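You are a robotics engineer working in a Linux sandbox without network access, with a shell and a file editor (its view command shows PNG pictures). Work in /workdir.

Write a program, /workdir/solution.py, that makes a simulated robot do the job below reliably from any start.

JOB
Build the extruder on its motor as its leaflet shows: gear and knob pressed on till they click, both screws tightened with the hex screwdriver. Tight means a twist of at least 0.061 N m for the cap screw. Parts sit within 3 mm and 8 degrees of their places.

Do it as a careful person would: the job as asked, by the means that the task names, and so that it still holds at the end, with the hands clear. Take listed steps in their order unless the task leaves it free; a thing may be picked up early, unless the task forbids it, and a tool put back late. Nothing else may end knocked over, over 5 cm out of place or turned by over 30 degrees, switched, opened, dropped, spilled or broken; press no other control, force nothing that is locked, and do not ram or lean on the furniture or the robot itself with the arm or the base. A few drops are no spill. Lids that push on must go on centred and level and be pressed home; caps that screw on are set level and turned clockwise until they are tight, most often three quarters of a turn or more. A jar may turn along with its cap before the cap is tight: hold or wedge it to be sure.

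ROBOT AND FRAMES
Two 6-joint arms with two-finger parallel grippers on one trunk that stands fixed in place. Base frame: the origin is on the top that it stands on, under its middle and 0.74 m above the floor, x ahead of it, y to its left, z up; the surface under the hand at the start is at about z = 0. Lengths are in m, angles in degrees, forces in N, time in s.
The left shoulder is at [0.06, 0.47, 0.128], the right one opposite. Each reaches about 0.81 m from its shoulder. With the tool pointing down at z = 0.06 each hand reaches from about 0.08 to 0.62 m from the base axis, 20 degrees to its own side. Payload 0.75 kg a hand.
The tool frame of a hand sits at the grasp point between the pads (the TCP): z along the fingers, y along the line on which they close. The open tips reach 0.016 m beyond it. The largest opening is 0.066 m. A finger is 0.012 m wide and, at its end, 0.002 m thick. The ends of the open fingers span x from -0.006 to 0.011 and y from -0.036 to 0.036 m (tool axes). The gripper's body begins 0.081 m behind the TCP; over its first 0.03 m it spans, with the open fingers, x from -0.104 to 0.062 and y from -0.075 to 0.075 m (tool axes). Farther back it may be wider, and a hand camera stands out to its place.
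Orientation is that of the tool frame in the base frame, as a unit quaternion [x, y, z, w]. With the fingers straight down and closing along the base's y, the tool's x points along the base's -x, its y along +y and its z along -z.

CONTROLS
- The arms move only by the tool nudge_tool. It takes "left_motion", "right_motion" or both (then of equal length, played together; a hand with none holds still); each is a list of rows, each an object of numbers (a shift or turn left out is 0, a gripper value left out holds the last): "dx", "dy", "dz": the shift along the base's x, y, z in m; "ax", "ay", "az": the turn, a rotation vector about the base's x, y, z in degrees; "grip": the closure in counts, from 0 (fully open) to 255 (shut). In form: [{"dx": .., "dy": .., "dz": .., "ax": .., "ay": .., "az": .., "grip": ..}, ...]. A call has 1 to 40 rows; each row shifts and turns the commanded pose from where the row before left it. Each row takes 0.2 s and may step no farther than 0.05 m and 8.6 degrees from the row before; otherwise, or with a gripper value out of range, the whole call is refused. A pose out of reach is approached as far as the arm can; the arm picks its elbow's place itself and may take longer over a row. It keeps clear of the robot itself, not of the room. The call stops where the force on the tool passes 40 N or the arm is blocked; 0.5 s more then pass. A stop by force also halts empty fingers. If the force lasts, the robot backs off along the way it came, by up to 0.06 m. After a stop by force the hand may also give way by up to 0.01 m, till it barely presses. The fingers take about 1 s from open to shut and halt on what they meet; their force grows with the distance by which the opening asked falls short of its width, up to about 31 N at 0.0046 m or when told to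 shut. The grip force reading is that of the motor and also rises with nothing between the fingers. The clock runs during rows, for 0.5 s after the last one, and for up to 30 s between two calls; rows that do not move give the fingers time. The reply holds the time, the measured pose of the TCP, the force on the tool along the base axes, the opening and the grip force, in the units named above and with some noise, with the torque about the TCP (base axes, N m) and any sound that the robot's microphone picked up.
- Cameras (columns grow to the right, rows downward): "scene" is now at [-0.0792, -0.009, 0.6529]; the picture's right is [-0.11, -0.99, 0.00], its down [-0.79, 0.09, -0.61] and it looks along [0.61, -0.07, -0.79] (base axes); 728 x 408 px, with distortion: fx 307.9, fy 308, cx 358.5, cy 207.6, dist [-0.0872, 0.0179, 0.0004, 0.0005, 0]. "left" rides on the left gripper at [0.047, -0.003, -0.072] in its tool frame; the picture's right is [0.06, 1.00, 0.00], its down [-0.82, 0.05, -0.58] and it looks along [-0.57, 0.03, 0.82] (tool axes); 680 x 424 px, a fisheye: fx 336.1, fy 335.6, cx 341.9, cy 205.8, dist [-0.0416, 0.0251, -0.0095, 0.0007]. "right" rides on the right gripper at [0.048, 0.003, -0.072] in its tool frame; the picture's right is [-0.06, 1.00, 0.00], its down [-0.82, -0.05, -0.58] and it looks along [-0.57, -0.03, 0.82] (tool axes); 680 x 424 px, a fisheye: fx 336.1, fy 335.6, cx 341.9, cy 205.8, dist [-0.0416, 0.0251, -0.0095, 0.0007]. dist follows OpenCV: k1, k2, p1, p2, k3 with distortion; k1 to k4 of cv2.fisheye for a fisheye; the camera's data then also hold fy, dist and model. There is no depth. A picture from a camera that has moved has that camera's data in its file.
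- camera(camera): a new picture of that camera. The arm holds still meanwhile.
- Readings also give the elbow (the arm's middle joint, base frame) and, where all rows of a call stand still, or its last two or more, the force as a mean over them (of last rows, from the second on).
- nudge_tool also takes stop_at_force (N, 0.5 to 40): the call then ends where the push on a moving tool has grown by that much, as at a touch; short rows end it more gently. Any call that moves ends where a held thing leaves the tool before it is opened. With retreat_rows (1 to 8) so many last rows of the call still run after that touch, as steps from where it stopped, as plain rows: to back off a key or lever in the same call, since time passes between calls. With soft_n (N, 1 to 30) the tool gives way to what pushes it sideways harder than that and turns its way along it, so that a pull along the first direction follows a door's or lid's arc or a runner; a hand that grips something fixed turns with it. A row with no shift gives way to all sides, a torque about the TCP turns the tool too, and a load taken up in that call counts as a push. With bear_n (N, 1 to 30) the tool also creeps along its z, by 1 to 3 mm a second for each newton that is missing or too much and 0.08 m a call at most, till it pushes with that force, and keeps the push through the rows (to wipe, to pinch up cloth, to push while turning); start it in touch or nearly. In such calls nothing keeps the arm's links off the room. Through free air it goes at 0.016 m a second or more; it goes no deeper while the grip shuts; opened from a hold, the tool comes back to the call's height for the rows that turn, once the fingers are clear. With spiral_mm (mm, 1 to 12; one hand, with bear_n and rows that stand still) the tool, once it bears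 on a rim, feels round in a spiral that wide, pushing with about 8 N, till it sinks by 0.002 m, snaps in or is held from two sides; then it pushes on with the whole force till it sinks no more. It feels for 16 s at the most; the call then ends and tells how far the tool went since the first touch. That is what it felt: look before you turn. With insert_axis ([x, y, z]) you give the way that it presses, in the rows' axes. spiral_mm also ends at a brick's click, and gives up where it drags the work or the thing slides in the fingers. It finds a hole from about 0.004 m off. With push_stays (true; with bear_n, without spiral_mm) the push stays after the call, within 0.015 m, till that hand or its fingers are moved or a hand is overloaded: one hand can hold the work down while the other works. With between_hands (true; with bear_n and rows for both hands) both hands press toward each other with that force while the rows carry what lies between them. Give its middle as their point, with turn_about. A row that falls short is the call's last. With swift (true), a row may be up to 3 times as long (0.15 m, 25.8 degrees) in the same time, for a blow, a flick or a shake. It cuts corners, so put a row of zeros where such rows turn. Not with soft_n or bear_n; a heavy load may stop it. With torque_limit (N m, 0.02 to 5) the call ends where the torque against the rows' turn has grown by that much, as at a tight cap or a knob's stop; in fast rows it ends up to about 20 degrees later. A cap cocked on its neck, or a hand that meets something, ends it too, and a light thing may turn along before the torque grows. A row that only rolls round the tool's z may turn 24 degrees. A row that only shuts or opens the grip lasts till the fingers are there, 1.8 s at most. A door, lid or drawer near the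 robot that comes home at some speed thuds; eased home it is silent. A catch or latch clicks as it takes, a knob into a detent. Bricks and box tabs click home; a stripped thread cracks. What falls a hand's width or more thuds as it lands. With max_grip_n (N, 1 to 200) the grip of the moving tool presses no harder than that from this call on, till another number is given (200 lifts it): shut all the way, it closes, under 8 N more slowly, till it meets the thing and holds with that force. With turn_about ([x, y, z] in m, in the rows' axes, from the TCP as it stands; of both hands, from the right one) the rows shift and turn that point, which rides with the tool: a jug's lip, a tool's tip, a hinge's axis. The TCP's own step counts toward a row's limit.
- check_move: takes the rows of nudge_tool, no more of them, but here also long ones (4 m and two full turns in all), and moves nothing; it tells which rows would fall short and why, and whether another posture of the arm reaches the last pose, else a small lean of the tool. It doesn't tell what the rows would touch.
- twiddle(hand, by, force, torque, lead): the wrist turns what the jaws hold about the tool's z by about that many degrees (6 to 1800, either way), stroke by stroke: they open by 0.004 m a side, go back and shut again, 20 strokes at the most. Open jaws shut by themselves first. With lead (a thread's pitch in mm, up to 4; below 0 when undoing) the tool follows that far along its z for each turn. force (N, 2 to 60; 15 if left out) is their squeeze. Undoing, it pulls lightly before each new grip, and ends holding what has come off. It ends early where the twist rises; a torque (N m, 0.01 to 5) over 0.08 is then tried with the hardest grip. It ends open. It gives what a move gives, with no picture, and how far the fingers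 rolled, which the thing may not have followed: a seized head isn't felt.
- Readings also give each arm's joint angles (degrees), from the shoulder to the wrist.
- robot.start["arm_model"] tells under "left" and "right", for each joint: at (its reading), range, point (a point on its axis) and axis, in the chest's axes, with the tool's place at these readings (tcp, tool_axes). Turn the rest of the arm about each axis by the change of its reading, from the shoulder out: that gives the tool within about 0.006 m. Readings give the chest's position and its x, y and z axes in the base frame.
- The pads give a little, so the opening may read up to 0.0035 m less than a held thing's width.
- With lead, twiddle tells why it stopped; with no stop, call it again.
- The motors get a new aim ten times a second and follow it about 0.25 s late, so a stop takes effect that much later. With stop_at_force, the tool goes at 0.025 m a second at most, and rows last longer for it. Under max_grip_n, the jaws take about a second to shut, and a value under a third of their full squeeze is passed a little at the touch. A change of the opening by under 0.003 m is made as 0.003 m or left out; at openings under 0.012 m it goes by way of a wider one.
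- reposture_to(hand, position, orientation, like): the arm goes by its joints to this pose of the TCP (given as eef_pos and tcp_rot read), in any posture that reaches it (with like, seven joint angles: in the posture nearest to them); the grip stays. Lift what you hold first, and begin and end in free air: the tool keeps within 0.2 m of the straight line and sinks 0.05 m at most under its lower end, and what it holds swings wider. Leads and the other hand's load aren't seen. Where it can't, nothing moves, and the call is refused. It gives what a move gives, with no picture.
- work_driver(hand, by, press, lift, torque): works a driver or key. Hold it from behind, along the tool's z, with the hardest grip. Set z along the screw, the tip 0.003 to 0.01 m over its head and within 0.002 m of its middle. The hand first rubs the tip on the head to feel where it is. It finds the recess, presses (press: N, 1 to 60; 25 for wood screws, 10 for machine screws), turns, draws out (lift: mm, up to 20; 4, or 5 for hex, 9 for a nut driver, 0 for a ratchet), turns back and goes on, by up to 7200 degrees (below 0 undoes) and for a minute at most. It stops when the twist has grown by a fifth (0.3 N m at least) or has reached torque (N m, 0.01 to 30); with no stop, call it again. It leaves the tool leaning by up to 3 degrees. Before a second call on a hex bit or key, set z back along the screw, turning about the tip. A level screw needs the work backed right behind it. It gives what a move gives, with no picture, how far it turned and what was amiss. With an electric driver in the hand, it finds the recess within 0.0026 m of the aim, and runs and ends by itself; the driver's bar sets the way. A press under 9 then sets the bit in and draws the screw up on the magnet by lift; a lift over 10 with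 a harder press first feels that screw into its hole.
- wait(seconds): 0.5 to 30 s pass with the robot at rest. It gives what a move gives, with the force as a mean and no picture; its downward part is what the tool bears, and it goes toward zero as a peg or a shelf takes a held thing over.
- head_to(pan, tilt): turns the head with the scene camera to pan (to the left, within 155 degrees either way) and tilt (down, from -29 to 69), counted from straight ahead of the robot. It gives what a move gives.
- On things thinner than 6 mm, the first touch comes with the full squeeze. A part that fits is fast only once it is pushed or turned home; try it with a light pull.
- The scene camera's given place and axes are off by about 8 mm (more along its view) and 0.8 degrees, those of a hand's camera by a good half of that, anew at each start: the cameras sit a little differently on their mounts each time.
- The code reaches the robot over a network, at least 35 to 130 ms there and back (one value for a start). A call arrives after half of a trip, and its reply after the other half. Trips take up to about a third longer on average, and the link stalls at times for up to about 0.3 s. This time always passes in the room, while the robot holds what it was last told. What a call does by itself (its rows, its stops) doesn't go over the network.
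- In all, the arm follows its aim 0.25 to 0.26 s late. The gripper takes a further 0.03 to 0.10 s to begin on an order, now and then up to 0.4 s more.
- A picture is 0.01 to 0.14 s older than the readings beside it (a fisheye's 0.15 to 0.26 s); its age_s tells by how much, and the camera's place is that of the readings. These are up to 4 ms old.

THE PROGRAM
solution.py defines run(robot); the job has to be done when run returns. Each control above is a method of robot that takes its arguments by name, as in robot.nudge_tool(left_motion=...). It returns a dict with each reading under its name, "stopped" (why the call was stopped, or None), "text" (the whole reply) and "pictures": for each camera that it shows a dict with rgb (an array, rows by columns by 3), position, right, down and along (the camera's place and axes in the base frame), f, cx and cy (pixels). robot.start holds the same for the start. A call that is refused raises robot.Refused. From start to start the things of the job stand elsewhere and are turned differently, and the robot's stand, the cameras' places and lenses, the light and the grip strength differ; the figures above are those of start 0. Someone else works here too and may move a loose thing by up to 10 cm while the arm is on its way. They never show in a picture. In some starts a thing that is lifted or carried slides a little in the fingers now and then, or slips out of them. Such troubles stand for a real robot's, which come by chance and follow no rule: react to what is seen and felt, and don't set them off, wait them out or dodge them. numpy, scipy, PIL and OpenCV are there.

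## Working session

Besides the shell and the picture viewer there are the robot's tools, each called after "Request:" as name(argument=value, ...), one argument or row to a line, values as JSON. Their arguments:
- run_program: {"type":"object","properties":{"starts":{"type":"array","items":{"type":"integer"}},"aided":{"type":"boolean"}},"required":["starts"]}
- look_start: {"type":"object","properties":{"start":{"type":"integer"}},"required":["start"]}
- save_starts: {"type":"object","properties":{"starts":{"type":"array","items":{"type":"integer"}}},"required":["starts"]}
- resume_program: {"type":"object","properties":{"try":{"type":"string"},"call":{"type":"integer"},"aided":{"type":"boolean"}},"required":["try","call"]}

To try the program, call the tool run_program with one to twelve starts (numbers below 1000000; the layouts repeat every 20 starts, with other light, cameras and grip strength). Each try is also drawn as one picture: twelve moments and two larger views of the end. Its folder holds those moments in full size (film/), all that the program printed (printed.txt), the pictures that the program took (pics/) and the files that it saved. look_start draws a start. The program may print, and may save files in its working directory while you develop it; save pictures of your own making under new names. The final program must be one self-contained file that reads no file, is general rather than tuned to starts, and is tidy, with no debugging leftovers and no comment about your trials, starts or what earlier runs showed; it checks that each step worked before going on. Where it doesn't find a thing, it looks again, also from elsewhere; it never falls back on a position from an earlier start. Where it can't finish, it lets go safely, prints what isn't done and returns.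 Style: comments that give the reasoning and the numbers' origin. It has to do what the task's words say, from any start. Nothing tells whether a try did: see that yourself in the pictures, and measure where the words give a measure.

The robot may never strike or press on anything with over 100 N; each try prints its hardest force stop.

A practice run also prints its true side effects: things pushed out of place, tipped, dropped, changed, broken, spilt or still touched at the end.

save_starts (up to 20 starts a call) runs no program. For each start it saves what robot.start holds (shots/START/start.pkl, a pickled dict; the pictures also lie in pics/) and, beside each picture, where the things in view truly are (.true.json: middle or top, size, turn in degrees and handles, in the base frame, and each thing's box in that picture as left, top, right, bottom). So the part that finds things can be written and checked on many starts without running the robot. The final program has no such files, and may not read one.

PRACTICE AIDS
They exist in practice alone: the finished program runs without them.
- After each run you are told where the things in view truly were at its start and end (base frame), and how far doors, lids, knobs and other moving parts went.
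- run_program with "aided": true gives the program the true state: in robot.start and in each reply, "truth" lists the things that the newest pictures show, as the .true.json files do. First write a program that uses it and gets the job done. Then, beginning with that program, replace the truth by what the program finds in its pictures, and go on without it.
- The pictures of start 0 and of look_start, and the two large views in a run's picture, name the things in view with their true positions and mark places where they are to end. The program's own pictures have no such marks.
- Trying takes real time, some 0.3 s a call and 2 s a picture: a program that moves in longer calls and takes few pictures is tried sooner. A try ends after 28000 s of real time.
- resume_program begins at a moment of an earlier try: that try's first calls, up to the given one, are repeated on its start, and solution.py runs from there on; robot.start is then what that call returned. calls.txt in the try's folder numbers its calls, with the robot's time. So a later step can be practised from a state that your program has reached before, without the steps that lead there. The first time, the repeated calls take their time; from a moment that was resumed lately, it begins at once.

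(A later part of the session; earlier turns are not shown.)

```bash
cd /workdir && cat src/65_kit.py
```

```text
# ---------------------------------------------------------------------------------------------
# The kit, and finding its things
# ---------------------------------------------------------------------------------------------

# Where the fingers can pinch a part: the point between the pads, the part's axis along which they
# close, its width there, and how far the fingertips reach past the point.
Pinch = namedtuple('Pinch', 'point line width depth')
LINES = {'x': turn((0, 0, 90)), 'y': np.eye(3), 'z': turn((90, 0, 0))}
DEEP, SHALLOW, SIDE = 89.0, 119.0, 85.0      # where the hands pinch the driver's handle, from its tip


class Part(Thing):
    """A loose part. Its seat is a pose in its base's frame; it meets its pin or hole at the entry
    height over that, and is let go at the drop height. Seated, it can turn by the swing. It is put in
    with one of the pinches and leans; the spare pinches serve to move it about. The rests are the
    turns by which it may lie tipped on the table."""

    def __init__(self, cell, name, shape, colour, least, period, base, seat, entry, pinches, spare=(),
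                 leans=range(-48, 49, 12), drop=0.0, proud=0.0, swing=0.0, rests=((0, 90, 0),)):
        super().__init__(cell, name, shape, colour, least, period)
        self.base, self.seat, self.entry, self.drop, self.proud = base, seat, entry, drop, proud
        self.pinches, self.spare, self.leans = pinches, spare, leans
        self.play, self.rests = (0.4, 0.4, 0.15, 0.2, 0.2, swing), [(0, 0, 0), *rests]
        self.repose = 90 if shape in (SCREW, DRIVER) else 0      # its tilt when laid down, as these two can't stand

    def turns(self):
        """The turns that leave it looking the same."""
        return [upright(0, 0, 0, yaw) for yaw in range(0, 360, self.period)]

    def goals(self):
        """The poses in its base's frame that it may end in. The spring may also go in rolled about its
        own axis; the driver goes back facing as it did, as long as that is known."""
        rolls = (0, -8, -14) if self.shape is SPRING else (0,)
        turns = [np.eye(4)] if self.shape is DRIVER and not self.upset else self.turns()
        return [self.seat @ pose(rotation=turn((roll, 0, 0))) @ each for roll in rolls for each in turns]


class Kit(Cell):
    def __init__(self, robot):
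        super().__init__(robot)
        self.motor = motor = Thing(self, 'motor', MOTOR, GREY, 0.5)
        self.holder = Thing(self, 'holder', HOLDER, GREY, 0.4)
        self.driver = Part(self, 'driver', DRIVER, YELLOW, 0.33, 60, self.holder, pose((0, 0, 4.6)), 38.5,
                           [Pinch((0, 0, SIDE), 'x', 23.7, 12)], leans=(-71, -75), drop=6, rests=[(90, 0, 0)])
        self.driver.play, self.driver.heart = (0.5, 0.5, 0.3, 2, 2, 8), np.array([0, 0, 103.0])      # it leans in its wide hole
        self.body = body = Part(self, 'body', BODY, RED, 0.45, 360, motor, pose((0, 0, PLATE)), SHAFT - PLATE,
                                [Pinch((-23.3, 0, 14), 'y', 58.8, 8), Pinch((-23.3, -17, 15), 'x', 12.3, 6)],
                                swing=1.2, rests=[(0, -90, 0), (0, 199, 0), (90, 0, 0), (-90, 0, 0)])
        self.bush = Part(self, 'bush', BUSH, YELLOW, 0.4, ROUND, motor, pose((HOLE, -HOLE, FLOOR)), PIN - FLOOR, [Pinch((0, 0, 11), 'y', 11.2, 6)])
        self.lever = lever = Part(self, 'lever', LEVER, BLUE, 0.42, 360, motor, upright(HOLE, -HOLE, FLOOR, 0.5), 16.1,
                                  [Pinch((0, 0, 10), 'x', 18.2, 2.6), Pinch((0, 42, 8), 'x', 11.9, 4)], [Pinch((0, 25, 6.3), 'z', 12.6, 4)],
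                                  swing=2.5, rests=[(0, 180, 0), (0, 90, 0)])
        self.spring = Part(self, 'spring', SPRING, YELLOW, 0.28, 180, body, pose((4.8, 21.3, 11.1)), 11.7, [Pinch((0, 0, 0), 'y', 11.0, 2)], drop=2.5, swing=2.0)
        self.gear = Part(self, 'gear', GEAR, YELLOW, 0.28, ROUND, motor, pose((0, 0, FLOOR + 1.4)), SHAFT - FLOOR - 1.4,
                         [Pinch((0, 0, 11), 'y', 18.2, 3.5)], [Pinch((0, 0, 8), 'y', 18.2, 4)], drop=2, proud=2.5)
        self.bearing = Part(self, 'bearing', BEARING, GREY, 0.48, ROUND, lever, pose((-23.5, 2.6, 6.3)), 9.1, [Pinch((0, 0, 5), 'y', 22.4, 2.3)], drop=3.7)
        self.cover = Part(self, 'cover', COVER, WHITE, 0.5, 360, motor, pose((0, 0, WALL)), SHAFT - WALL,
                          [Pinch((16.9, 9, 10.5), 'y', 29.5, 4), Pinch((16.9, 14, 10.5), 'x', 5.9, 4)], [Pinch((20, 0, 2.1), 'y', 58.8, 6)],
                          swing=1.2, rests=[(0, 167.4, 0)])
        self.screws = [Part(self, 'screw', SCREW, BLACK, 0.3, ROUND, motor, pose((-HOLE, y, THREAD)), LID - THREAD,
                            [Pinch((0, 0, 33), 'y', 7.7, 4.5)], leans=range(-48, 61, 12), drop=3.7, rests=[(0, 86.6, 0)]) for y in (-HOLE, HOLE)]
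        self.knob = Part(self, 'knob', KNOB, GREEN, 0.3, ROUND, motor, pose((0, 0, LID + 2.2)), SHAFT - LID - 2.2,
                         [Pinch((0, 0, 10), 'y', 27.0, 3)], [Pinch((0, 0, 7), 'y', 27.0, 4)], drop=1, proud=1.7)
        self.inspected = []      # spots, each with the part found there or None

    def marks(self):
        """What shows best where the assembly is."""
        return [self.motor] + [part for part in (self.cover, self.body, self.lever) if part.seated]

    # The fixed things

    def find_fixture(self, thing):
        """Tries the dark blobs in the head's picture till one has the thing's edges. The right one
        scores about 0.8, the others and the wrong way round under 0.6."""
        view, leads = self.scene, []
        for spot in Chart(view, self.known()).spots(thing):
            for yaw in range(0, 360, 90):
                thing.lay(spot, 10, yaw, 22)
                fit = self.search(view, thing)
                # The driver's yellow handle stands at one end of its holder.
                handle = view.silhouette(DRIVER, fit.at) > 0
                extra = likeness(view.tint()[handle], YELLOW).mean() if thing is self.holder and handle.any() else 0.0
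                leads.append((fit.score + 0.2 * extra, fit.at))
            if max(lead[0] for lead in leads) > 0.7:
                break
        merit, at = max(leads, key=lambda lead: lead[0], default=(0, None))
        note('fixture', thing.name, np.sort([lead[0] for lead in leads])[::-1][:6], len(leads))
        if merit < 0.58:
            raise Setback(f'the {thing.name} is not in sight')
        at = self.eye.at @ at
        thing.lay(moved(at, thing.shape.middle)[:2], 12, yaw_of(at), 3)
        thing.known = True

    def survey(self):
        """Finds motor and holder, and lets each hand measure itself against the motor."""
        for thing in self.things:
            thing.forget()
        self.look_down()
        self.find_fixture(self.motor)
        self.find_fixture(self.holder)
        self.driver.put(self.holder, self.driver.seat, np.add(self.driver.play, (0, 0, 0, 0, 0, 7)))
        for screw, y in zip(self.screws, SOCKETS):
            screw.put(self.holder, pose((0, y, 4)), (0.3, 0.3, 0.2, 1, 1, 0))
        for thing in (self.driver, *self.screws):
            thing.known = True
        self.map_obstacles()
        for arm in self.arms[::-1]:
            self.calibrate(arm)
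        for thing in (self.motor, self.holder):
            fit = self.search(self.scene, thing)
            if fit.score > 0.3:
                self.world.learn(thing, self.eye, fit, 0.02)
        note('eye', twist_of(self.eye.local), 'motor', twist_of(self.motor.at), 'holder', twist_of(self.holder.at))

    def measure_fingers(self, arm, view):
        """Learns where the fingertips are from the camera. Their straight edges fit nearly as well
        some way too near or too far, so many distances are tried and the score must be high."""
        at = inverse(arm.camera.at) @ arm.tips.at
        starts = [pose(depth * unit(at[:3, 3])) @ at for depth in range(-24, 25, 3)]
        fit = view.find(finger_edges(arm.width), starts, np.linalg.inv(self.world.doubt(arm.tips, arm.camera) + 0.04 * np.eye(6)), 70)
        note('   fingers', fit.score, twist_of(inverse(at) @ fit.at))
        if fit.score > 0.83:
            self.world.learn(arm.tips, arm.camera, fit)
        return fit.score > 0.83

    def measure_motor(self, view):
        """While the arm's errors are unknown, a fit may cling to the base plate alone, with a score under
        0.6 instead of 0.65 to 0.8. So it is tried again, tipped each way about that plate."""
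        motor, fit = self.motor, self.search(view, self.motor)
        expected, prior = inverse(view.camera.at) @ motor.at, np.linalg.inv(self.world.doubt(motor, view.camera) + 0.04 * np.eye(6))
        for _ in range(2):
            starts = [fit.at @ pose(rotation=turn((a, b, 0))) for a, b in product((-3, 0, 3), repeat=2)]
            fit = max([fit] + [view.fit(MOTOR, at, expected, prior, (), WIDE) for at in starts], key=lambda fit: fit.score)
        note('   motor', fit.score)
        if not self.learn(view, motor, fit):
            return False
        ends = [view.find(MOTOR_MARKS, [fit.at @ upright(0, 0, 0, yaw)], 25 * np.eye(6), 0).score for yaw in (0, 180)]
        note('   ends', ends)
        if ends[1] > ends[0] + 0.15:
            motor.turn_by(upright(0, 0, 0, 180))
        return True

    def calibrate(self, arm):
        """Looks at the motor from several sides, which shows how the joints and the camera's mount err."""
        arm.forget()
        fingers, seen = False, []
        for distance, yaw, lean in ((155, 0, 0), (125, -90, 0), (125, 90, 0), (115, 0, 35)):
            if self.viewpoint(moved(self.motor.at, (0, 0, 45)), distance, yaw, lean, [arm]):
                view = arm.picture()
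                fingers |= self.measure_fingers(arm, view)
                arm.mask_fingers(view)
                seen.append(self.measure_motor(view))
        if sum(seen) < max(2, len(seen) - 1) or not fingers:
            raise Setback(f'the {arm.hand} hand could not make out the motor and its own fingers')

    # The loose parts

    def overviews(self):
        """Pictures to seek a part in: the head's, then the hands' from behind the motor and the holder,
        which hide some of the table from the head, and from all over the work area."""
        for _ in range(2):
            self.look_down()
            self.map_obstacles()
            yield self.scene
        hidden = [(*(1.2 * moved(thing.at, thing.shape.middle)[:2]), 0) for thing in (self.motor, self.holder)]
        for point in hidden + [(x, y, 0) for y in (0, -160, 160, -320, 320) for x in (170, 300, 430)]:
            arm = self.viewpoint(point, 150, lean=-10)
            if arm:
                yield self.look(arm)

    def go_round(self, part):
        """Brings a hand to see the part from one side after another."""
        for yaw in (0, 80, -80):
            arm = self.viewpoint(moved(part.at, part.shape.middle), 70 + part.shape.radius, yaw, lean=10)
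            if arm:
                yield arm

    def confirm(self, part):
        """Whether the part is where it is thought to be."""
        around = [self.holder] if part.parent is self.holder else self.marks() if part.parent else []
        return any(part in self.observe(arm, [thing for thing in around if thing is not part] + [part]) for arm in self.go_round(part))

    def find(self, part):
        if not (part.known and part.parent and self.confirm(part)):
            last_spot = part.known and moved(part.at, part.heart)[:2]
            part.upset = part.upset or bool(part.parent)
            part.forget()
            part.known = last_spot is not False and self.inspect(part, last_spot)
            if not part.known:
                self.locate(part)
            if part.upset and part in (self.gear, self.knob):
                self.tell_ends(part)

    def spots(self, view, part):
        return Chart(view, self.known(), 110 if part is self.driver else 50).spots(part)

    def locate(self, part):
        """Visits the likely spots till the part is found at one."""
        visited = []
        for view in self.overviews():
            def order(spot):
                found = [what for where, what in self.inspected if length(where - spot) < 12]
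                return 1 if not found else 0 if found[-1] is part else 2
            for spot in sorted(self.spots(view, part), key=order)[:5]:
                if sum(length(spot - other) < 20 for other in visited) < 1 + (view is not self.scene):
                    visited.append(spot)
                    if self.inspect(part, spot):
                        part.known = True
                        self.map_obstacles()
                        return
        raise Unfinished(f'the {part.name} is nowhere to be seen')

    def weigh(self, view, part, spot, rest):
        """How well the part, lying so, accounts for the blob of its colour at that spot; 0 if it doesn't."""
        part.lay(spot, 2 + part.shape.radius / 10, rest=rest)
        fit = self.search(view, part, self.paint(view, part))
        # Blur spreads a colour by up to two pixels either way.
        taken, blob = view.silhouette(part.shape, fit.at), likeness(view.tint(), part.colour) * view.free > 0
        core, rim, around = (grow(taken, np.ones((size, size), np.uint8)) > 0 for grow, size in ((cv2.erode, 3), (cv2.dilate, 5), (cv2.dilate, 17)))
        filled = np.sum(blob & core) / max(1, np.sum(core & (view.free > 0) | blob & around & ~rim))
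        note('   lead', part.name, rest, fit.score, filled)
        return (filled + 0.5 * fit.score) * (part.shown_by(fit) and (filled > 0.62 or part.colour is GREY)), part, rest, fit

    def inspect(self, part, spot):
        """Takes a close look at a spot. What lies there is the part if it fits, and no other loose part
        of its colour fits better. A part that hasn't been upset most likely lies the right way up."""
        arm = self.viewpoint((*spot, 5), 85, lean=-10)
        if not arm:
            return False
        view = self.look(arm)
        spots = sorted(self.spots(view, part), key=lambda other: length(other - spot))
        if not spots or length(spots[0] - spot) > 110:
            return False
        kinds = [part] + [other for other in self.things if other.colour is part.colour and not other.known and other.shape is not part.shape]
        leads = [self.weigh(view, each, spots[0], each.rests[0]) for each in kinds]
        if part.upset or max(lead[0] for lead in leads) < (1.05 if part.colour is YELLOW else 0.1):
            leads += [self.weigh(view, each, spots[0], rest) for each in kinds for rest in each.rests[1:]]
        merit, found, rest, fit = max(leads, key=lambda lead: lead[0])
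        self.inspected.append((spots[0], found if merit else None))
        if found is not part or not merit:
            return False
        at = view.camera.at @ fit.at
        part.lay(moved(at, part.heart)[:2], 5, yaw_of(at @ pose(rotation=turn(rest).T)), 4, rest)
        return self.learn(view, part, self.search(view, part, self.paint(view, part)))

    def tell_ends(self, part):
        """From above, gear and knob look much the same either way up. So both ways are tried on close
        pictures from low down and all round."""
        flip, lead = pose(part.heart) @ pose(rotation=turn((0, 180, 0))) @ pose(-part.heart), 0.0
        for yaw in (0, 120, -120):
            arm = self.viewpoint(moved(part.at, part.heart), 50, yaw, lean=20)
            if arm:
                view, fits = self.look(arm), []
                for _ in range(2):
                    fits.append(self.search(view, part))
                    part.turn_by(flip)
                lead += fits[1].merit(fits) - fits[0].merit(fits)
                note('  ends', part.name, [round(fit.score, 2) for fit in fits], [fit.count for fit in fits], lead)
        if lead > 0:
            part.turn_by(flip)
```

```bash
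cd /workdir && cat src/70_handle.py
```

```text
# ---------------------------------------------------------------------------------------------
# Taking parts and putting them in
# ---------------------------------------------------------------------------------------------

# A way to hold a part: the fingertips' pose in the part's frame, how far they reach past the point
# that they pinch, the part's width there, and by what turn they come at it askew.
Hold = namedtuple('Hold', 'cost arm tips depth width skew', defaults=[(0, 0, 0)])
SKEWS = ((0, 0, 0), (10, 0, 0), (-10, 0, 0), (0, 0, 22), (0, 0, -22))      # little enough for the squeeze to undo
FREE_SPOTS = list(product((170, 220, 270), range(-160, 161, 40)))      # near the middle, where both arms work well
# Where to try a part that sticks, across and along the closing line. Across it the camera can't well
# tell a part that lies aside from one that lies deeper in the fingers.
PROBES = ((0, 0), (0, 0), (0.8, 0), (-0.8, 0), (0, 0), (0, 0.7), (0, -0.7), (1.5, 0), (-1.5, 0), (0, 0))


def cheapest(options):
    return min(options, key=lambda option: option[0])


def holding(arm, pinch, flip, lean, skew=(0, 0, 0)):
    tips = pose(pinch.point, LINES[pinch.line]) @ hand_pose((0, 0, 0), flip, lean) @ pose(rotation=turn(skew)) @ pose((0, 0, pinch.depth))
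    return Hold(0.0, arm, tips, pinch.depth, pinch.width, skew)


class Handler(Kit):
    def carrier(self, part):
        return next((arm for arm in self.arms if arm.load is part), None)

    def jostle(self):
        """After a touch the seated parts may lie anywhere in their play."""
        for part in self.things:
            if part.seated:
                part.fade(0.6, part.play)

    # Planning

    def awkward(self, arm, tips, width, but=(), rise=40.0, slack=0.0):
        """The cost of having the fingers there at that opening, and of coming down from so much higher."""
        cost = max(strain(arm.hand, raised(tips, z) @ inverse(TIPS)) for z in (0, rise))
        if cost == np.inf:
            return cost
        points = moved(tips, hand_points(min(width, OPEN)))
        # The fingertips are placed within a millimetre or two, the hand's body less well.
        margins = 0.04 * length(points - tips[:3, 3])
        gap, room = self.clearance(points, but, margins) + slack, self.room(points, margins)
        if gap < -0.5 or (points[:, 2] - margins).min() < 0.5:
            return np.inf
        # The head's picture tells only roughly what else is in the way, so that rules nothing out.
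        return cost + 6 / (gap + 1) ** 2 + 40 / (max(room, 0) + 4) ** 2 + max(-room, 0) / 2 + (tilt_of(tips @ DOWN) / 28) ** 2

    def putting(self, part, hold):
        """The cost of putting the part in with this hold, and the pose that suits the hold best. Once the
        part is in the hand, the fingers may brush past things."""
        return cheapest((self.awkward(hold.arm, raised(part.base.at @ goal, part.drop) @ hold.tips, hold.width + 3, [part],
                                      part.entry + 15, 0.7 * (hold.arm.load is part)), goal) for goal in part.goals())

    def holds(self, part):
        """The ways to hold the part, each with the cost of putting it in so. Putting asks for more
        precision than taking, and counts for more."""
        holds = []
        for arm, (rank, pinch), flip, lean in product(self.arms, enumerate(part.pinches), (0, 180)[:1 + (part.period == 360)], part.leans):
            hold = holding(arm, pinch, flip, lean)
            # Leant that way, the camera looks down the screw and its head hides its shank.
            blind = part.shape is SCREW and lean < 0
            holds.append(hold._replace(cost=1.7 * self.putting(part, hold)[0] + 0.7 * rank + 5 * blind))
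        return sorted(holds, key=lambda hold: hold.cost)

    def grabs(self, part):
        """The ways to get hold of the part only to move it. Those from its top are best, as they let
        the hand set it down the right way up."""
        grabs = []
        for pinch, flip, lean, skew in product((*part.pinches, *part.spare), (0, 180)[:1 + (part.period == 360)], range(-180, 180, 8), SKEWS):
            hold = holding(None, pinch, flip, lean, skew)
            if part.shape.distance(moved(hold.tips, both_sides(FINGER_POINTS[::3], min(pinch.width + 12, OPEN)))).min() > 0.5:
                cost = abs(tilt_of(hold.tips @ DOWN) - part.repose) / 7 + 3 * any(skew)
                grabs += [hold._replace(cost=cost, arm=arm) for arm in self.arms]
        return sorted(grabs, key=lambda hold: hold.cost)

    def taking(self, part, holds, at):
        """The best of these holds on the part if it lies at that pose. Fingers that would touch the
        table may take it a little higher up."""
        best = holds[0]._replace(cost=np.inf)
        for hold, turned in product(holds, part.turns()):
            tips = at @ turned @ hold.tips
            # The fingers point more down than up, and close along a nearly level line.
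            if hold.cost < best.cost and tips[2, 2] < -0.2 and abs(tips[2, 1]) < 0.3:
                lift = max(0.0, 1.2 - moved(tips, both_sides(FINGER_POINTS, hold.width + 12))[..., 2].min())
                cost = hold.cost + lift / 2 + self.awkward(hold.arm, raised(tips, lift), hold.width + 12, [part]) if lift < 5 else np.inf
                if cost < best.cost:
                    best = hold._replace(cost=cost, tips=inverse(at) @ raised(tips, lift))
        return best

    @staticmethod
    def present_hold(arm):
        return Hold(0.0, arm, inverse(arm.load.at) @ arm.tips.at, 0.0, arm.held)

    # Taking

    def fetch(self, part):
        """Finds the part and takes it in a hold that serves to put it in. If there is no good one where
        it lies, it is first moved to a better place on the table."""
        holds = self.holds(part)
        if holds[0].cost == np.inf:
            raise Setback(f'there is no room to put the {part.name} in')
        for count in range(4):
            self.find(part)
            direct = self.taking(part, holds, part.at)
            note('PLAN', part.name, direct.arm.hand, direct.cost, 'best put', holds[0].cost, 'lean', tilt_of(direct.tips @ DOWN), 'tilt', tilt_of(part.at))
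            if direct.cost < (np.inf if count or part.parent else holds[0].cost + 7):
                return self.take(part, direct)
            grab = self.taking(part, self.grabs(part), part.at)
            note('GRAB', grab.arm.hand, grab.cost, grab.skew, 'from top', tilt_of(grab.tips @ DOWN), 'tilt', tilt_of(part.at @ grab.tips @ DOWN))
            self.set_down(self.take(part, grab), holds)
        raise Setback(f'no hold serves for the {part.name}')

    def take(self, part, hold):
        """Comes down on the part in stages, looking again at each, and lifts it."""
        if hold.cost == np.inf:
            raise Setback(f'the fingers cannot get at the {part.name}')
        arm, sockets = hold.arm, [self.holder] * (part.parent is self.holder)
        goal = lambda height: raised(part.at @ hold.tips, height)
        top = moved(part.at, part.shape.corners)[:, 2].max() - goal(0)[2, 3] + 7
        self.travel(arm, arm.tips, goal(top + 25), alone=not self.carrier(part))
        arm.open_to(min(hold.width + 12, OPEN))
        for near in (False, True):
            if near:
                arm.move(arm.tips, goal(top + 3))
                arm.settle(arm.tips, goal(top), 1.0)
            if part not in self.observe(arm, sockets + [part]):
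                raise Setback(f'the {part.name} is not where it was')
        if top > 28:
            arm.move(arm.tips, goal(15))
        for gain in (0.7, 0.5, 0.5, 0.4):
            miss = arm.stroke(arm.tips, goal(0), min(top + 4, 15))
            if np.all(np.abs(twist_of(inverse(goal(0)) @ arm.tips.at)[:3]) < (1.3, 1.6, 1.0)):
                break
            arm.lead = arm.lead + gain * miss
        self.observe(arm, [part])
        self.grasp(part, hold)
        arm.rise(25 + 0.75 * part.entry * bool(sockets) + 10 * (part is self.driver))
        self.observe(arm, [])
        note('held', twist_of(arm.grip.local), arm.width)
        return arm

    def grasp(self, part, hold):
        """Shuts the fingers, which stand round the part. A hand that held it before lets go."""
        arm, giver = hold.arm, self.carrier(part)
        pinch = pose((0, 0, -hold.depth))
        square = hold.tips @ pinch @ pose(rotation=turn(hold.skew).T)
        off = twist_of(inverse(part.at @ square) @ arm.tips.at @ pinch)
        arm.open_to(0)
        note('took', part.name, off, 'width', arm.width)
        # The pads give by up to 3.5 mm.
        if not -4 < arm.width - hold.width < 2:
            message = f'the fingers shut to {arm.width:.1f} mm on the {part.name}'
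            arm.open_to(min(max(arm.width, hold.width) + 12, OPEN))
            part.upset = part.upset or not part.parent
            raise Setback(message)
        if giver:
            giver.load = None
            giver.open_to(hold.width + 14)
        # The squeeze centres the part and sets it square to the pads.
        arm.grip.put(arm.tips, pinch, (0.6, 0.25, 0.5, 0.5, 1.2, 0.5))
        part.put(arm.grip, inverse(square @ twist(off * (1, 0, 1, 0, 1, 0))), np.zeros(6))
        arm.load, arm.held, arm.last_fit, part.seated = part, hold.width, None, False

    # Putting down

    def lower(self, arm, frame, level):
        """Goes straight down in short steps till the frame is at that level or meets something, which
        shows as lag and a growing push. Gives how far above the level it ended."""
        aimed, push = frame.at[2, 3], 0.0
        while frame.at[2, 3] > level + 0.6 and aimed > level - 3:
            step = min(3.2, max(aimed - level, 1.5))
            push, aimed = 0.8 * push + arm.sink(frame, step), aimed - step
            if push > 4 and frame.at[2, 3] - aimed > 1.5 or frame.at[2, 3] - aimed > 6:
                break
        note('  lower', frame.at[2, 3] - level, 'lag', frame.at[2, 3] - aimed, 'push', push)
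        return frame.at[2, 3] - level

    def let_go(self, arm, wider):
        top = moved(arm.load.at, arm.load.shape.corners)[:, 2].max()
        arm.load = None
        arm.open_to(min(arm.held + wider, OPEN))
        arm.rise(max(35, top + 15 - arm.tips.at[2, 3]))
        arm.open_to(OPEN)

    def set_down(self, arm, holds=()):
        """Puts the part in the fingers on a free spot of the table, as nearly the right way up as the
        hand can turn it, and where these holds can take it again."""
        part, hold = arm.load, self.present_hold(arm)
        gaps = [min(self.clearance(points), self.room(points)) for points in np.array([[(*spot, 5.0)] for spot in FREE_SPOTS])]
        spots = [FREE_SPOTS[i] for i in np.argsort(-np.minimum(gaps, 50) + 0.05 * length(np.array(FREE_SPOTS) - (190, 0)))[:3]]
        # Tipped about this axis, the part lets the fingers point more steeply down.
        axis, options = unit(np.cross(hold.tips[:3, 2], (0, 0, -1)) + 0.01 * hold.tips[:3, 1] * (1, 1, 0)), []
        for spot, yaw, tilt in product(spots, range(0, 360, 30), (0, 25, 45, 65, 90, 135, 180)):
            at = part.lying(spot, yaw, tilt * axis)
            # If the hand is in the way, the part has to fall the last bit.
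            cost, fall = cheapest((self.awkward(arm, raised(at, fall) @ hold.tips, hold.width + 8, [part]) + fall / 2, fall) for fall in (0, 4, 9, 16, 30))
            options.append((cost + abs(tilt - part.repose) / 4, raised(at, fall), at))
        options = sorted(options, key=lambda option: option[0])[:24]
        cost, goal, at = cheapest((cost + (min(self.taking(part, holds, at).cost / 2, 12) if holds else 0), goal, at) for cost, goal, at in options)
        note('DOWN', cost, twist_of(at)[:3], 'tilt', tilt_of(at), 'fall', (goal - at)[2, 3], 'hand', tilt_of(goal @ hold.tips @ DOWN))
        self.travel(arm, part, raised(goal, 30))
        self.observe(arm, [])
        arm.move(part, raised(goal, 10))
        self.lower(arm, part, goal[2, 3])
        self.let_go(arm, 8)
        part.put(None, at, np.zeros(6))
        part.upset = part.upset or tilt_of(at) > 1 or (goal - at)[2, 3] > 5

    def insert(self, arm):
        """Lines the part up just over its pin or hole and lowers it. Where it sticks it is raised a
        little, measured and lined up anew, and from the third time on a little to one side or another."""
        part = arm.load
        marks = [self.holder] if part is self.driver else self.marks()
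        cost, goal = self.putting(part, self.present_hold(arm))
        if cost == np.inf:
            self.set_down(arm)
            raise Setback(f'the {part.name} has turned too far in the fingers')
        seat = lambda height: raised(part.base.at @ goal, height)
        high = max(part.entry + 15, (SHAFT + 8 - seat(0)[2, 3]) * (part is not self.driver))
        self.travel(arm, part, seat(high))
        arm.grip.loosen((0.3, 0.05, 0.3, 0.1, 0.7, 0.1))
        if marks[0] not in self.observe(arm, marks) and part.shape.radius > 30:
            # A broad part hides the motor, which is then seen past its side.
            arm.move(part, min((pose(side * arm.tips.at[:3, 1]) @ part.at for side in (60, -60)),
                               key=lambda at: stretch(arm.hand, at @ inverse(part.at) @ arm.tips.at)))
            self.observe(arm, marks)
            arm.move(part, seat(high))
        self.check_hold(arm, seat(0))
        arm.move(part, seat(part.entry + 8))
        arm.settle(part, seat(part.entry + 2.5), 1.0)
        hover = part.entry + 2.5
        for count, probe in enumerate(PROBES):
            self.observe(arm, marks)
            self.check_hold(arm, seat(0))
            note('grip', twist_of(arm.grip.local), 'doubt', np.sqrt(np.diag(self.world.doubt(part, part.base))))
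            aside = upright(0, 0, 0, yaw_of(arm.tips.at @ DOWN))[:3, :2] @ probe
            arm.settle(part, pose(aside) @ seat(hover), 0.35 if part.shape is SCREW else 0.6, 8 if hover > part.entry else 5)
            left = self.slide_in(arm, seat)
            note('lowered', twist_of(inverse(seat(0)) @ part.at))
            self.jostle()
            if left < min(4.0, (part.entry - part.drop) / 3.5):
                break
            deep = part.drop + left < part.entry - 7 and count % 3 != 2 and part.shape is not SCREW
            hover = part.drop + left + 2.5 if deep else part.entry + 2.5
            arm.rise(seat(hover + 2)[2, 3] - part.at[2, 3], 4)
            arm.grip.loosen((0.15, 0.03, 0.15, 0.1, 1.0 if part.shape is SCREW else 2.0, 0.1))
            arm.stroke(part, seat(hover), 5)
        else:
            if part is not self.driver:
                self.set_down(arm)      # to be taken afresh
            raise Setback(f'the {part.name} does not go in')
        self.let_go(arm, 3)
        self.check_seat(arm, part, raised(goal, part.proud), marks)

    def check_seat(self, first, part, goal, marks):
        """A seated part is measured within a millimetre of its place, though from some sides the edges
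        round it mislead the fit. One that has stuck on the way is sought there, to be taken again."""
        for arm in chain([first], self.go_round(part)):
            part.put(part.base, goal, np.add(part.play, (0, 0, 0.85, 0, 0, 0)))
            part.seated = part is not self.driver
            seen = part in self.observe(arm, marks + [part])
            off = (part.local - goal)[:3, 3]
            note('placed', part.name, twist_of(inverse(goal) @ part.local), seen)
            if seen and length(off[:2]) < 1.3 and off[2] < 1.6:
                return
        part.put(part.base, raised(goal, part.entry / 3), (3, 3, part.entry / 3, 5, 5, 2 * part.play[5]))
        part.seated = False
        raise Setback(f'the {part.name} is not in its place')

    def check_hold(self, arm, goal):
        """A part that has swung round in the fingers needs a new plan."""
        if length(twist_of(inverse(goal) @ arm.load.at)[3:]) > 9:
            raise Setback(f'the {arm.load.name} has turned in the fingers')

    def learn_height(self, part, height, spread):
        """Takes in that the part in the fingers is so high over the table."""
        at = inverse(self.motor.at) @ part.at
        at[2, 3], up = height, np.r_[at[2, :3], 0, 0, 0] / spread
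        self.world.learn(part, self.motor, Fit(at, information=np.outer(up, up)), 0.0)

    def slide_in(self, arm, seat):
        """Lowers the part in the fingers. Gives how far above its drop height it stuck. A screw that
        misses its hole gives way in the fingers with hardly a push, so it is looked at on the way."""
        part = arm.load
        if part.shape is SCREW:
            left, view = self.lower(arm, part, seat(part.entry - 4)[2, 3]), self.look(arm)
            if not self.in_hole(view, seat(part.entry)[:3, 3]) or left > 2.2:
                # Its tip is on the cover, which settles how far it is from the camera.
                arm.grip.loosen(SLIDE, np.r_[2 * arm.grip.at[2, :3], 0, 0, 0])
                self.learn_height(part, LID - 0.2, 0.15)
                self.measure(view, self.cover)
                self.measure_load(view, arm)
                note('  on cover at', twist_of(inverse(seat(0)) @ part.at), 'grip', twist_of(arm.grip.local))
                return part.entry - part.drop
        left = self.lower(arm, part, seat(part.drop)[2, 3])
        if part is self.driver and left < 4:
            # If it has missed its hole, it has pivoted and gone down beside the holder.
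            arm.grip.loosen(SLIDE)
            if not self.observe(arm, []) or length((part.at - seat(0))[:2, 3]) > 6:
                return part.entry - part.drop
        return left

    @staticmethod
    def in_hole(view, mouth):
        """Whether a screw's dark shank hides the white cover just behind that hole, but not just before it."""
        front = 4.1 * unit((view.camera.at[:3, 3] - mouth) * (1, 1, 0))
        points = mouth + np.array([-front, front])[:, None] + np.outer((-0.25, 0, 0.25), np.cross(front, (0, 0, 1)))
        pixels = np.float32(view.project(moved(inverse(view.camera.at), points)))
        behind, before = cv2.remap(view.tint(), pixels, None, cv2.INTER_LINEAR)[..., 2].mean(1)
        note('  in hole?', behind, before)
        return behind < -0.5 < before

    def install(self, part, prepare=None):
        if prepare and not self.carrier(part):
            prepare()
        self.insert(self.carrier(part) or self.fetch(part))
```

```bash
cd /workdir && cat src/80_build.py
```

```text
# ---------------------------------------------------------------------------------------------
# The job
# ---------------------------------------------------------------------------------------------

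RECESS, PITCH, TRAVEL = 2.6, 0.68, 3.5      # how deep the bit sinks into a head, the thread's pitch, a screw's way down
# The wrist's stroke: five faces of the hexagon and its backlash, so that the bit fits again after turning back.
FIRST_ROLL, LAST_ROLL = -145.0, 163.0
TIGHT = 0.14      # N m: the 0.061 asked for, the wrist's friction of 0.02, and a margin for the reading's noise
PUSH = 8.0        # N, to keep the bit in the recess


def head_of(screw):
    return moved(screw.at, (0, 0, 35))


class Builder(Handler):
    # Pressing and lining up

    def reach_for(self, point, yaws, width, depth=0.0):
        """Brings the best suited hand over that point. Gives the arm and its fingertips' pose in the motor's frame."""
        cost, arm, tips = cheapest((self.awkward(arm, raised(self.motor.at @ tips, 4), width) + (lean / 13) ** 2, arm, tips)
                                   for arm, yaw, lean in product(self.arms, yaws, (0, 12, -12, 24, -24))
                                   for tips in [hand_pose(point, yaw, lean) @ pose((0, 0, depth))])
        if cost == np.inf:
            raise Setback('neither hand can get at the motor')
        self.travel(arm, arm.tips, raised(self.motor.at @ tips, 45))
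        return arm, tips

    def press(self, part):
        """Pushes on the part's top with the fingertips either side of the shaft, till it clicks."""
        arm, tips = self.reach_for((0, 0, part.seat[2, 3] + part.shape.corners[:, 2].max()), range(0, 360, 15), 11.5)
        for force in (22, 26, 30):
            arm.open_to(OPEN)
            self.observe(arm, self.marks() + [part])
            note('before press', twist_of(part.local))
            arm.open_to(11.5)
            arm.settle(arm.tips, raised(self.motor.at @ tips, 22), 0.8)
            arm.heard.clear()
            self.lower(arm, arm.tips, (self.motor.at @ tips)[2, 3] + 1)
            arm.read(self.robot.nudge_tool(**{arm.hand + '_motion': [{}] * 8}, bear_n=force, insert_axis=[0, 0, -1]))
            note('pressed', force, twist_of(inverse(self.motor.at @ tips) @ arm.tips.at), arm.force, arm.heard)
            arm.back_off(45)
            self.jostle()
            if any(word in sound for sound in map(str, arm.heard) for word in ('snap', 'click')):
                part.put(part.base, part.seat, part.play)
                return
        raise Setback(f'the {part.name} does not click')

    def squeeze(self, parts, point, yaw, width, good):
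        """Shuts the fingers on the parts, centred on where they belong, till they are seen to lie well."""
        arm, tips = self.reach_for(point, (yaw, yaw + 180), width + 30, 5)
        arm.open_to(min(width + 30, OPEN))
        for count in range(4):
            seen = self.observe(arm, self.marks())
            note('squeeze?', [twist_of(p.local)[[0, 1, 5]] for p in parts], [p.name for p in seen])
            if count and good():
                return
            arm.move(arm.tips, raised(self.motor.at @ tips, 20))
            arm.settle(arm.tips, raised(self.motor.at @ tips, 17), 1.0)
            arm.move(arm.tips, self.motor.at @ tips, 4)
            arm.settle(arm.tips, self.motor.at @ tips, 0.45, 5)
            arm.open_to(width - 2.5)
            note('squeezed', arm.width, twist_of(inverse(self.motor.at @ tips) @ arm.tips.at))
            arm.open_to(min(width + 30, OPEN))
            arm.rise(45)
            for part in parts:
                part.put(part.base, part.seat, part.play)
        raise Setback(f'the {parts[-1].name} does not stay straight')

    def straighten_lever(self, within=2.2):
        good = lambda: abs(yaw_of(self.lever.local) - yaw_of(self.lever.seat)) < within
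        if not good():
            self.squeeze([self.lever], moved(self.lever.seat, (0, 59, 10)), 90, 11.9, good)

    def square_up(self):
        """Body and cover are equally wide, so one squeeze across both lines up their screw holes, which
        are 0.75 mm wider all round than the screws. Once a screw is in, it keeps them so."""
        holes, parts = np.array([(-HOLE, HOLE, 0), (-HOLE, -HOLE, 0)]), [self.body, self.cover]
        if not self.screws[0].seated or self.screws[1].parent is not self.holder:
            self.squeeze(parts, (-14, 0, WALL - 3), 0, 58.8, lambda: max(length((moved(part.local, holes) - holes)[:, :2]).max() for part in parts) < 0.8)

    # The screwdriver

    @staticmethod
    def axial(arm, height):
        """A hold across the driver's handle that has its shank on the wrist's axis."""
        return Hold(0.0, arm, hand_pose((0, 0, height), 90, 0) @ arm.tips.local, TIPS[2, 3], 23.7)

    def sideways(self, arm):
        """Holds low on the handle, with the camera on top, which leave the rest to a hand from above."""
        return [holding(arm, self.driver.pinches[0], 0, lean) for lean in self.driver.leans]

    def working(self, hold, screw):
        """The cost of working on the screw with this hold, and the driver's pose on it."""
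        away = screw.at[:3, 3] - SHOULDERS[hold.arm.hand]
        at = upright(*head_of(screw), np.degrees(np.arctan2(away[1], away[0])) - yaw_of(hold.tips @ DOWN))
        return strain(hold.arm.hand, at @ hold.tips @ inverse(TIPS)), at

    def hand_over(self, side, upper):
        """Passes the driver between these two holds, low over a free spot. The hand at the side comes
        first and stands still; the upper one does the lining up, and leaves first."""
        driver, down = self.driver, upper.arm.load is not None
        beside = cKDTree(moved(side.tips, hand_points(side.width + 14)))
        gap = lambda tips: min(beside.query(moved(raised(tips, z), hand_points(upper.width + 14)))[0].min() for z in (0, 10, 20))
        options = []
        for tips in [upper.tips] if down else sorted((turned @ upper.tips for turned in driver.turns()), key=gap)[-2:]:
            for spot, height, yaw in product(FREE_SPOTS, (20, 60, 100), range(0, 360, 20)):
                at = upright(*spot, height, yaw)
                # Each wrist keeps to its own side of the driver.
                if -(at @ side.tips)[1, 2] * np.sign(SHOULDERS[side.arm.hand][1]) > 0.5:
                    options.append((strain(side.arm.hand, at @ side.tips @ inverse(TIPS)) + strain(upper.arm.hand, at @ tips @ inverse(TIPS)), at, tips))
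        cost, at, tips = cheapest((self.awkward(side.arm, at @ side.tips, OPEN, [driver]) + self.awkward(upper.arm, at @ tips, OPEN, [driver], 80), at, tips)
                                  for _, at, tips in sorted(options, key=lambda option: option[0])[:200])
        if cost == np.inf:
            raise Setback('there is no room to pass the driver from hand to hand')
        note('MEET', cost, gap(tips), twist_of(at), yaw_of(at @ side.tips @ DOWN), yaw_of(at @ tips @ DOWN))
        self.travel(side.arm, side.arm.tips, at @ side.tips)
        side.arm.tool.loosen((1.5, 1.5, 1.5, 2, 2, 2))      # the arm wasn't measured in postures like this one
        if down:
            goal = lambda height: raised(side.arm.tips.at @ inverse(side.tips), height)
            side.arm.open_to(OPEN)
            self.travel(upper.arm, driver, goal(SIDE + 25), alone=False)
            for height in (45, 0, 0):
                self.observe(upper.arm, [])
                upper.arm.move(driver, goal(height + 5))
                upper.arm.settle(driver, goal(height), 1.2)
                if driver not in self.observe(side.arm, [driver]) and height == 0:
                    raise Setback('the driver is not between the fingers')
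            self.grasp(driver, side)
            upper.arm.rise(70)
        else:
            self.observe(side.arm, [])
            self.take(driver, upper._replace(tips=tips))
            upper.arm.rise(SIDE)
            upper.arm.grip.loosen((0, 0, 3, 0, 0, 0))      # from above, the handle's height is hard to judge
        self.park(upper.arm)

    def tip(self, arm):
        """The driver's tip in the frame of the tool, about whose z the wrist turns it."""
        return (inverse(arm.tool.at) @ self.driver.at)[:3, 3]

    def off_axis(self, arm):
        return length(self.tip(arm)[:2])

    def held_well(self, arm, within):
        """Whether the tip is so near the wrist's axis, and 12 mm of the pads are still on the handle's flats."""
        return self.off_axis(arm) < within and (inverse(self.driver.at) @ arm.tips.at)[2, 3] < 123

    def wield(self, screw):
        """Gets the driver straight into a hand that can work on the screw. If that hand can't reach
        the holder, the other one hands it over."""
        driver, arm = self.driver, self.carrier(self.driver)
        if arm and self.held_well(arm, 3) and self.working(self.present_hold(arm), screw)[0] < np.inf:
            return arm
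        self.stow()
        self.find(driver)
        holds = [self.axial(arm, DEEP) for arm in self.arms]
        direct = self.taking(driver, [hold._replace(cost=self.working(hold, screw)[0]) for hold in holds], driver.at)
        note('WIELD', direct.cost, direct.arm.hand)
        if direct.cost < np.inf:
            return self.take(driver, direct)
        cost, upper = cheapest((self.working(hold, screw)[0], hold) for hold in (self.axial(arm, SHALLOW) for arm in self.arms))
        if cost == np.inf:
            raise Unfinished('the screw is out of reach for the driver')
        helper = next(arm for arm in self.arms if arm is not upper.arm)
        self.take(driver, self.taking(driver, self.sideways(helper), driver.at))
        self.hand_over(self.present_hold(helper), upper)
        return upper.arm

    def stow(self):
        """Stands the driver in its holder again."""
        arm = self.carrier(self.driver)
        if not arm and self.driver.parent is not self.holder:
            arm = self.fetch(self.driver)
        if arm and self.putting(self.driver, self.present_hold(arm))[0] == np.inf:
            helper = next(other for other in self.arms if other is not arm)
            side = self.taking(self.driver, self.sideways(helper), self.holder.at @ self.driver.seat)
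            self.hand_over(side, self.present_hold(arm))
            arm = helper
        if arm:
            self.insert(arm)

    def tighten(self, screw):
        """Drives the screw stroke by stroke: the wrist turns back with the bit clear of the head, sets it
        in and turns it as far as it can. So the bit can be lined up by sight for each stroke."""
        arm, aim, misses = self.wield(screw), np.zeros(3), 0
        self.travel(arm, self.driver, raised(self.working(self.present_hold(arm), screw)[1], 30))
        self.watch_driver(arm, screw)
        datum = self.touch_cover(arm, screw)
        for _ in range(40):
            arm.poise(self.tip(arm), head_of(screw), (15, 11, 8))
            view = self.watch_driver(arm, screw)
            if abs(self.reckoned(arm) - datum - self.driver.at[2, 3]) > 3.5:
                raise Setback('the driver is not at the height that it was felt to be')
            self.learn_height(self.driver, self.reckoned(arm) - datum, 0.2)
            self.sight_tip(view, arm, screw)
            # After a miss the next tries spread out evenly round the aim, like a sunflower's seeds.
            self.land(arm, head_of(screw) + aim + turn((0, 0, 137.5 * misses))[0] * 0.6 * np.sqrt(misses))
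            found, tight = self.drive(arm, screw)
            misses, aim = (misses + 1, aim) if found is None else (0, aim + 0.4 * (found - aim) * (1, 1, 0))
            note('stroke', _, 'miss', misses, 'axis', self.off_axis(arm), 'aim', aim[:2], 'z', screw.local[2, 3] - THREAD)
            arm.poise(self.tip(arm) * (0, 0, 1), head_of(screw), (3, 8, 15))
            if tight:
                return arm.rise(25)
            if misses in (4, 8):
                datum = self.touch_cover(arm, screw)
            elif misses == 12:
                self.stow()      # to be taken afresh
                raise Setback('the bit does not find the recess')
            else:
                self.turn_back(arm)
        raise Setback('the screw does not get tight')

    def watch_driver(self, arm, screw):
        """Measures driver and screw, and gives the picture. The driver pivots between the pads under
        a newton or two at its tip."""
        arm.grip.loosen((0.2, 0.03, 0.2, 0.1, 1.0, 0.1))
        view = self.look(arm)
        if self.driver not in self.observe(arm, self.marks() + [screw], view) or not self.held_well(arm, 5):
            arm.rise(30)
            self.stow()
            raise Setback('the driver has shifted too far in the fingers')
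        return view

    def sight_tip(self, view, arm, screw):
        """The handle's edges tell little of how the driver has pivoted. Its bright tip does, where the
        dark head is right behind it: the tip's rim lies where the brightness falls most."""
        at = inverse(view.camera.at) @ self.driver.at
        sight, shifts = unit(inverse(at)[:3, 3]), np.arange(-3, 3.05, 0.1)
        out = unit(sight * (1, 1, 0))
        rim = np.array([turn((0, 0, angle)) @ out for angle in range(-50, 51, 25)])
        inside, outside = (view.colours(view.project(moved(at, np.outer(shifts, out)[:, None] + radius * rim))).mean((1, 2)) for radius in (1.1, 2.7))
        best = np.argmax(inside - outside)
        astray = length(np.cross(moved(inverse(self.driver.at), head_of(screw)), sight))
        note('  tip', shifts[best], inside[best] / outside[best], 'astray', astray, 'hover', self.bit_from(screw)[2])
        if inside[best] > 1.4 * outside[best] and astray < 3.4:
            across = np.r_[unit(out - (out @ sight) * sight), 0, 0, 0] / 0.15
            arm.grip.loosen((0, 0, 0, 0, 1.0, 0))
            self.world.learn(self.driver, view.camera, Fit(at @ pose(shifts[best] * out), information=np.outer(across, across)), 0.0)

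    @staticmethod
    def reckoned(arm):
        """The bit's height, but for a constant. The joints tell it far better than the camera, which
        looks down along the driver."""
        return tool_at(arm.hand, arm.joints)[2, 3] + arm.slid

    @staticmethod
    def turn_back(arm):
        arm.anchor()
        arm.roll(FIRST_ROLL - arm.command[5])

    def land(self, arm, point):
        """Sets the bit on the point and leans on it. The joints come to rest some 0.7 mm astray by chance,
        so it may take a few tries."""
        for count in range(8):
            miss = arm.poise(self.tip(arm), point, (7, 7, 4, 2, 0))
            if length((self.driver.at[:3, 3] - point)[:2]) < 0.6 + 0.1 * count:
                break
            arm.lead = arm.lead + 0.25 * miss
        note('  landed', count + 1, self.driver.at[:3, 3] - point, 'lead', arm.lead)
        arm.poise(self.tip(arm), point - (0, 0, RECESS), (0, 0), PUSH)

    def touch_cover(self, arm, screw):
        """Sets the bit on the cover beside the screw. Gives by how much its height is reckoned too high."""
        spot = moved(self.motor.at, (-HOLE, 0.5 * screw.seat[1, 3], LID))
        arm.poise(self.tip(arm), spot, (30,))
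        self.turn_back(arm)
        self.watch_driver(arm, screw)
        arm.poise(self.tip(arm), spot, (25, 19, 13))
        self.land(arm, spot)
        arm.rest(0.5)
        datum = self.reckoned(arm) - LID
        note('  touched', self.driver.at[:3, 3] - spot, arm.force)
        arm.grip.loosen((0, 0, 3, 0, 0, 0))
        self.learn_height(self.driver, LID, 0.2)
        arm.poise(self.tip(arm), spot, (3, 12, 24))
        return datum

    def bit_from(self, screw):
        return self.driver.at[:3, 3] - head_of(screw)

    def feel_for_recess(self, arm, screw):
        """Turns the bit on the head, by a face of the hexagon and a half at the most, till it has dropped
        in. If it drops much deeper than the recess is, it has gone over the head's edge."""
        for _ in range(6):
            off = self.bit_from(screw)
            note('  feel', off, arm.torque, arm.force[2])
            if length(off[:2]) > 3.2 or off[2] < -RECESS - 1.8:
                return False
            if off[2] < -0.55 * RECESS:
                return True
            arm.roll(18, 9.1, torque_limit=0.08)
        return False

    def drive(self, arm, screw):
        """One stroke, from the bit's landing on the head to the end of the wrist's range. Gives where
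        the bit dropped in, or None if it didn't, and whether the screw is tight."""
        start, found, tight = arm.joints[5], np.array([0, 0, -RECESS]), False
        try:
            if not self.feel_for_recess(arm, screw):
                return None, False
            start, found = arm.joints[5], self.bit_from(screw)
            # With the wrist's axis over the screw, a driver that has turned between the pads comes straight again.
            arm.poise(self.tip(arm) * (0, 0, 1), head_of(screw) - (0, 0, RECESS), push=PUSH)
            arm.roll(LAST_ROLL - arm.command[5], 12, torque_limit=0.06)
        except Setback as stop:
            if 'torque' not in str(stop):
                raise
            # The twist grows by 0.0065 N m a degree once the head is down.
            while not tight and arm.command[5] < LAST_ROLL:
                arm.roll(5, 2.6)
                tight = arm.torque > TIGHT - 0.03 and arm.mean_torque() > TIGHT
                note('  twist', arm.joints[5], arm.torque, tight, self.bit_from(screw))
            # It would hold the bit fast in the recess.
            arm.roll(-4)
        sunk = THREAD - screw.local[2, 3] - (found[2] + RECESS) / 2 + PITCH * (arm.joints[5] - start) / 360
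        screw.put(self.motor, raised(screw.seat, -np.clip(sunk, 0, TRAVEL + 0.5)), (0.15, 0.15, 0.4, 0.2, 0.2, 0))
        if tight and sunk < TRAVEL / 2:
            raise Setback('the screw binds before its head is down')
        return found, tight

    # The whole

    def steps(self):
        """In the leaflet's order. What goes in after the lever only fits if the lever lies straight."""
        put = lambda part, prepare=None: (f'put in the {part.name}', partial(self.install, part, prepare))
        press = lambda part: (f'press the {part.name} on', partial(self.press, part))
        straight = self.straighten_lever
        return [('find the motor', self.survey), put(self.body), put(self.bush), put(self.lever), put(self.spring, straight),
                put(self.gear, straight), press(self.gear), put(self.bearing, straight), put(self.cover, straight),
                *(put(screw, self.square_up) for screw in self.screws),
                *(('tighten a screw', partial(self.tighten, screw)) for screw in self.screws),
                ('put the driver back', self.stow), put(self.knob), press(self.knob), ('straighten the lever', partial(straight, 4.5))]

    def recover(self):
        """Gets the hands up and clear, the higher one first."""
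        for arm in sorted(self.arms, key=lambda arm: -arm.chain.at[2, 3]):
            if arm.tips.at[2, 3] < 240:
                arm.rise(60)

    def attempt(self, name, step):
        for count in range(12):
            try:
                if count:
                    self.recover()
                return step()
            except (Setback, self.robot.Refused) as setback:
                print(f'Trying again to {name}: {setback}')
                note('SETBACK', name, setback)
        raise Unfinished(f'could not {name}')

    def withdraw(self):
        """Puts down what the hands hold, and parks them."""
        for arm in self.arms:
            for step in [self.stow] * (arm.load is self.driver) + [partial(self.set_down, arm)]:
                with suppress(Unfinished):
                    self.attempt('let go', lambda: arm.load and step())
        for arm in self.arms:
            with suppress(Unfinished):
                self.attempt('park', partial(self.park, arm))


def run(robot):
    builder = Builder(robot)
    steps = builder.steps()
    try:
        while steps:
            builder.attempt(*steps[0])
            steps.pop(0)
        print('The extruder is built.')
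    except Unfinished as reason:
        print(f'Giving up: {reason}. Not done: {", ".join(name for name, _ in steps)}.')
    builder.withdraw()
```

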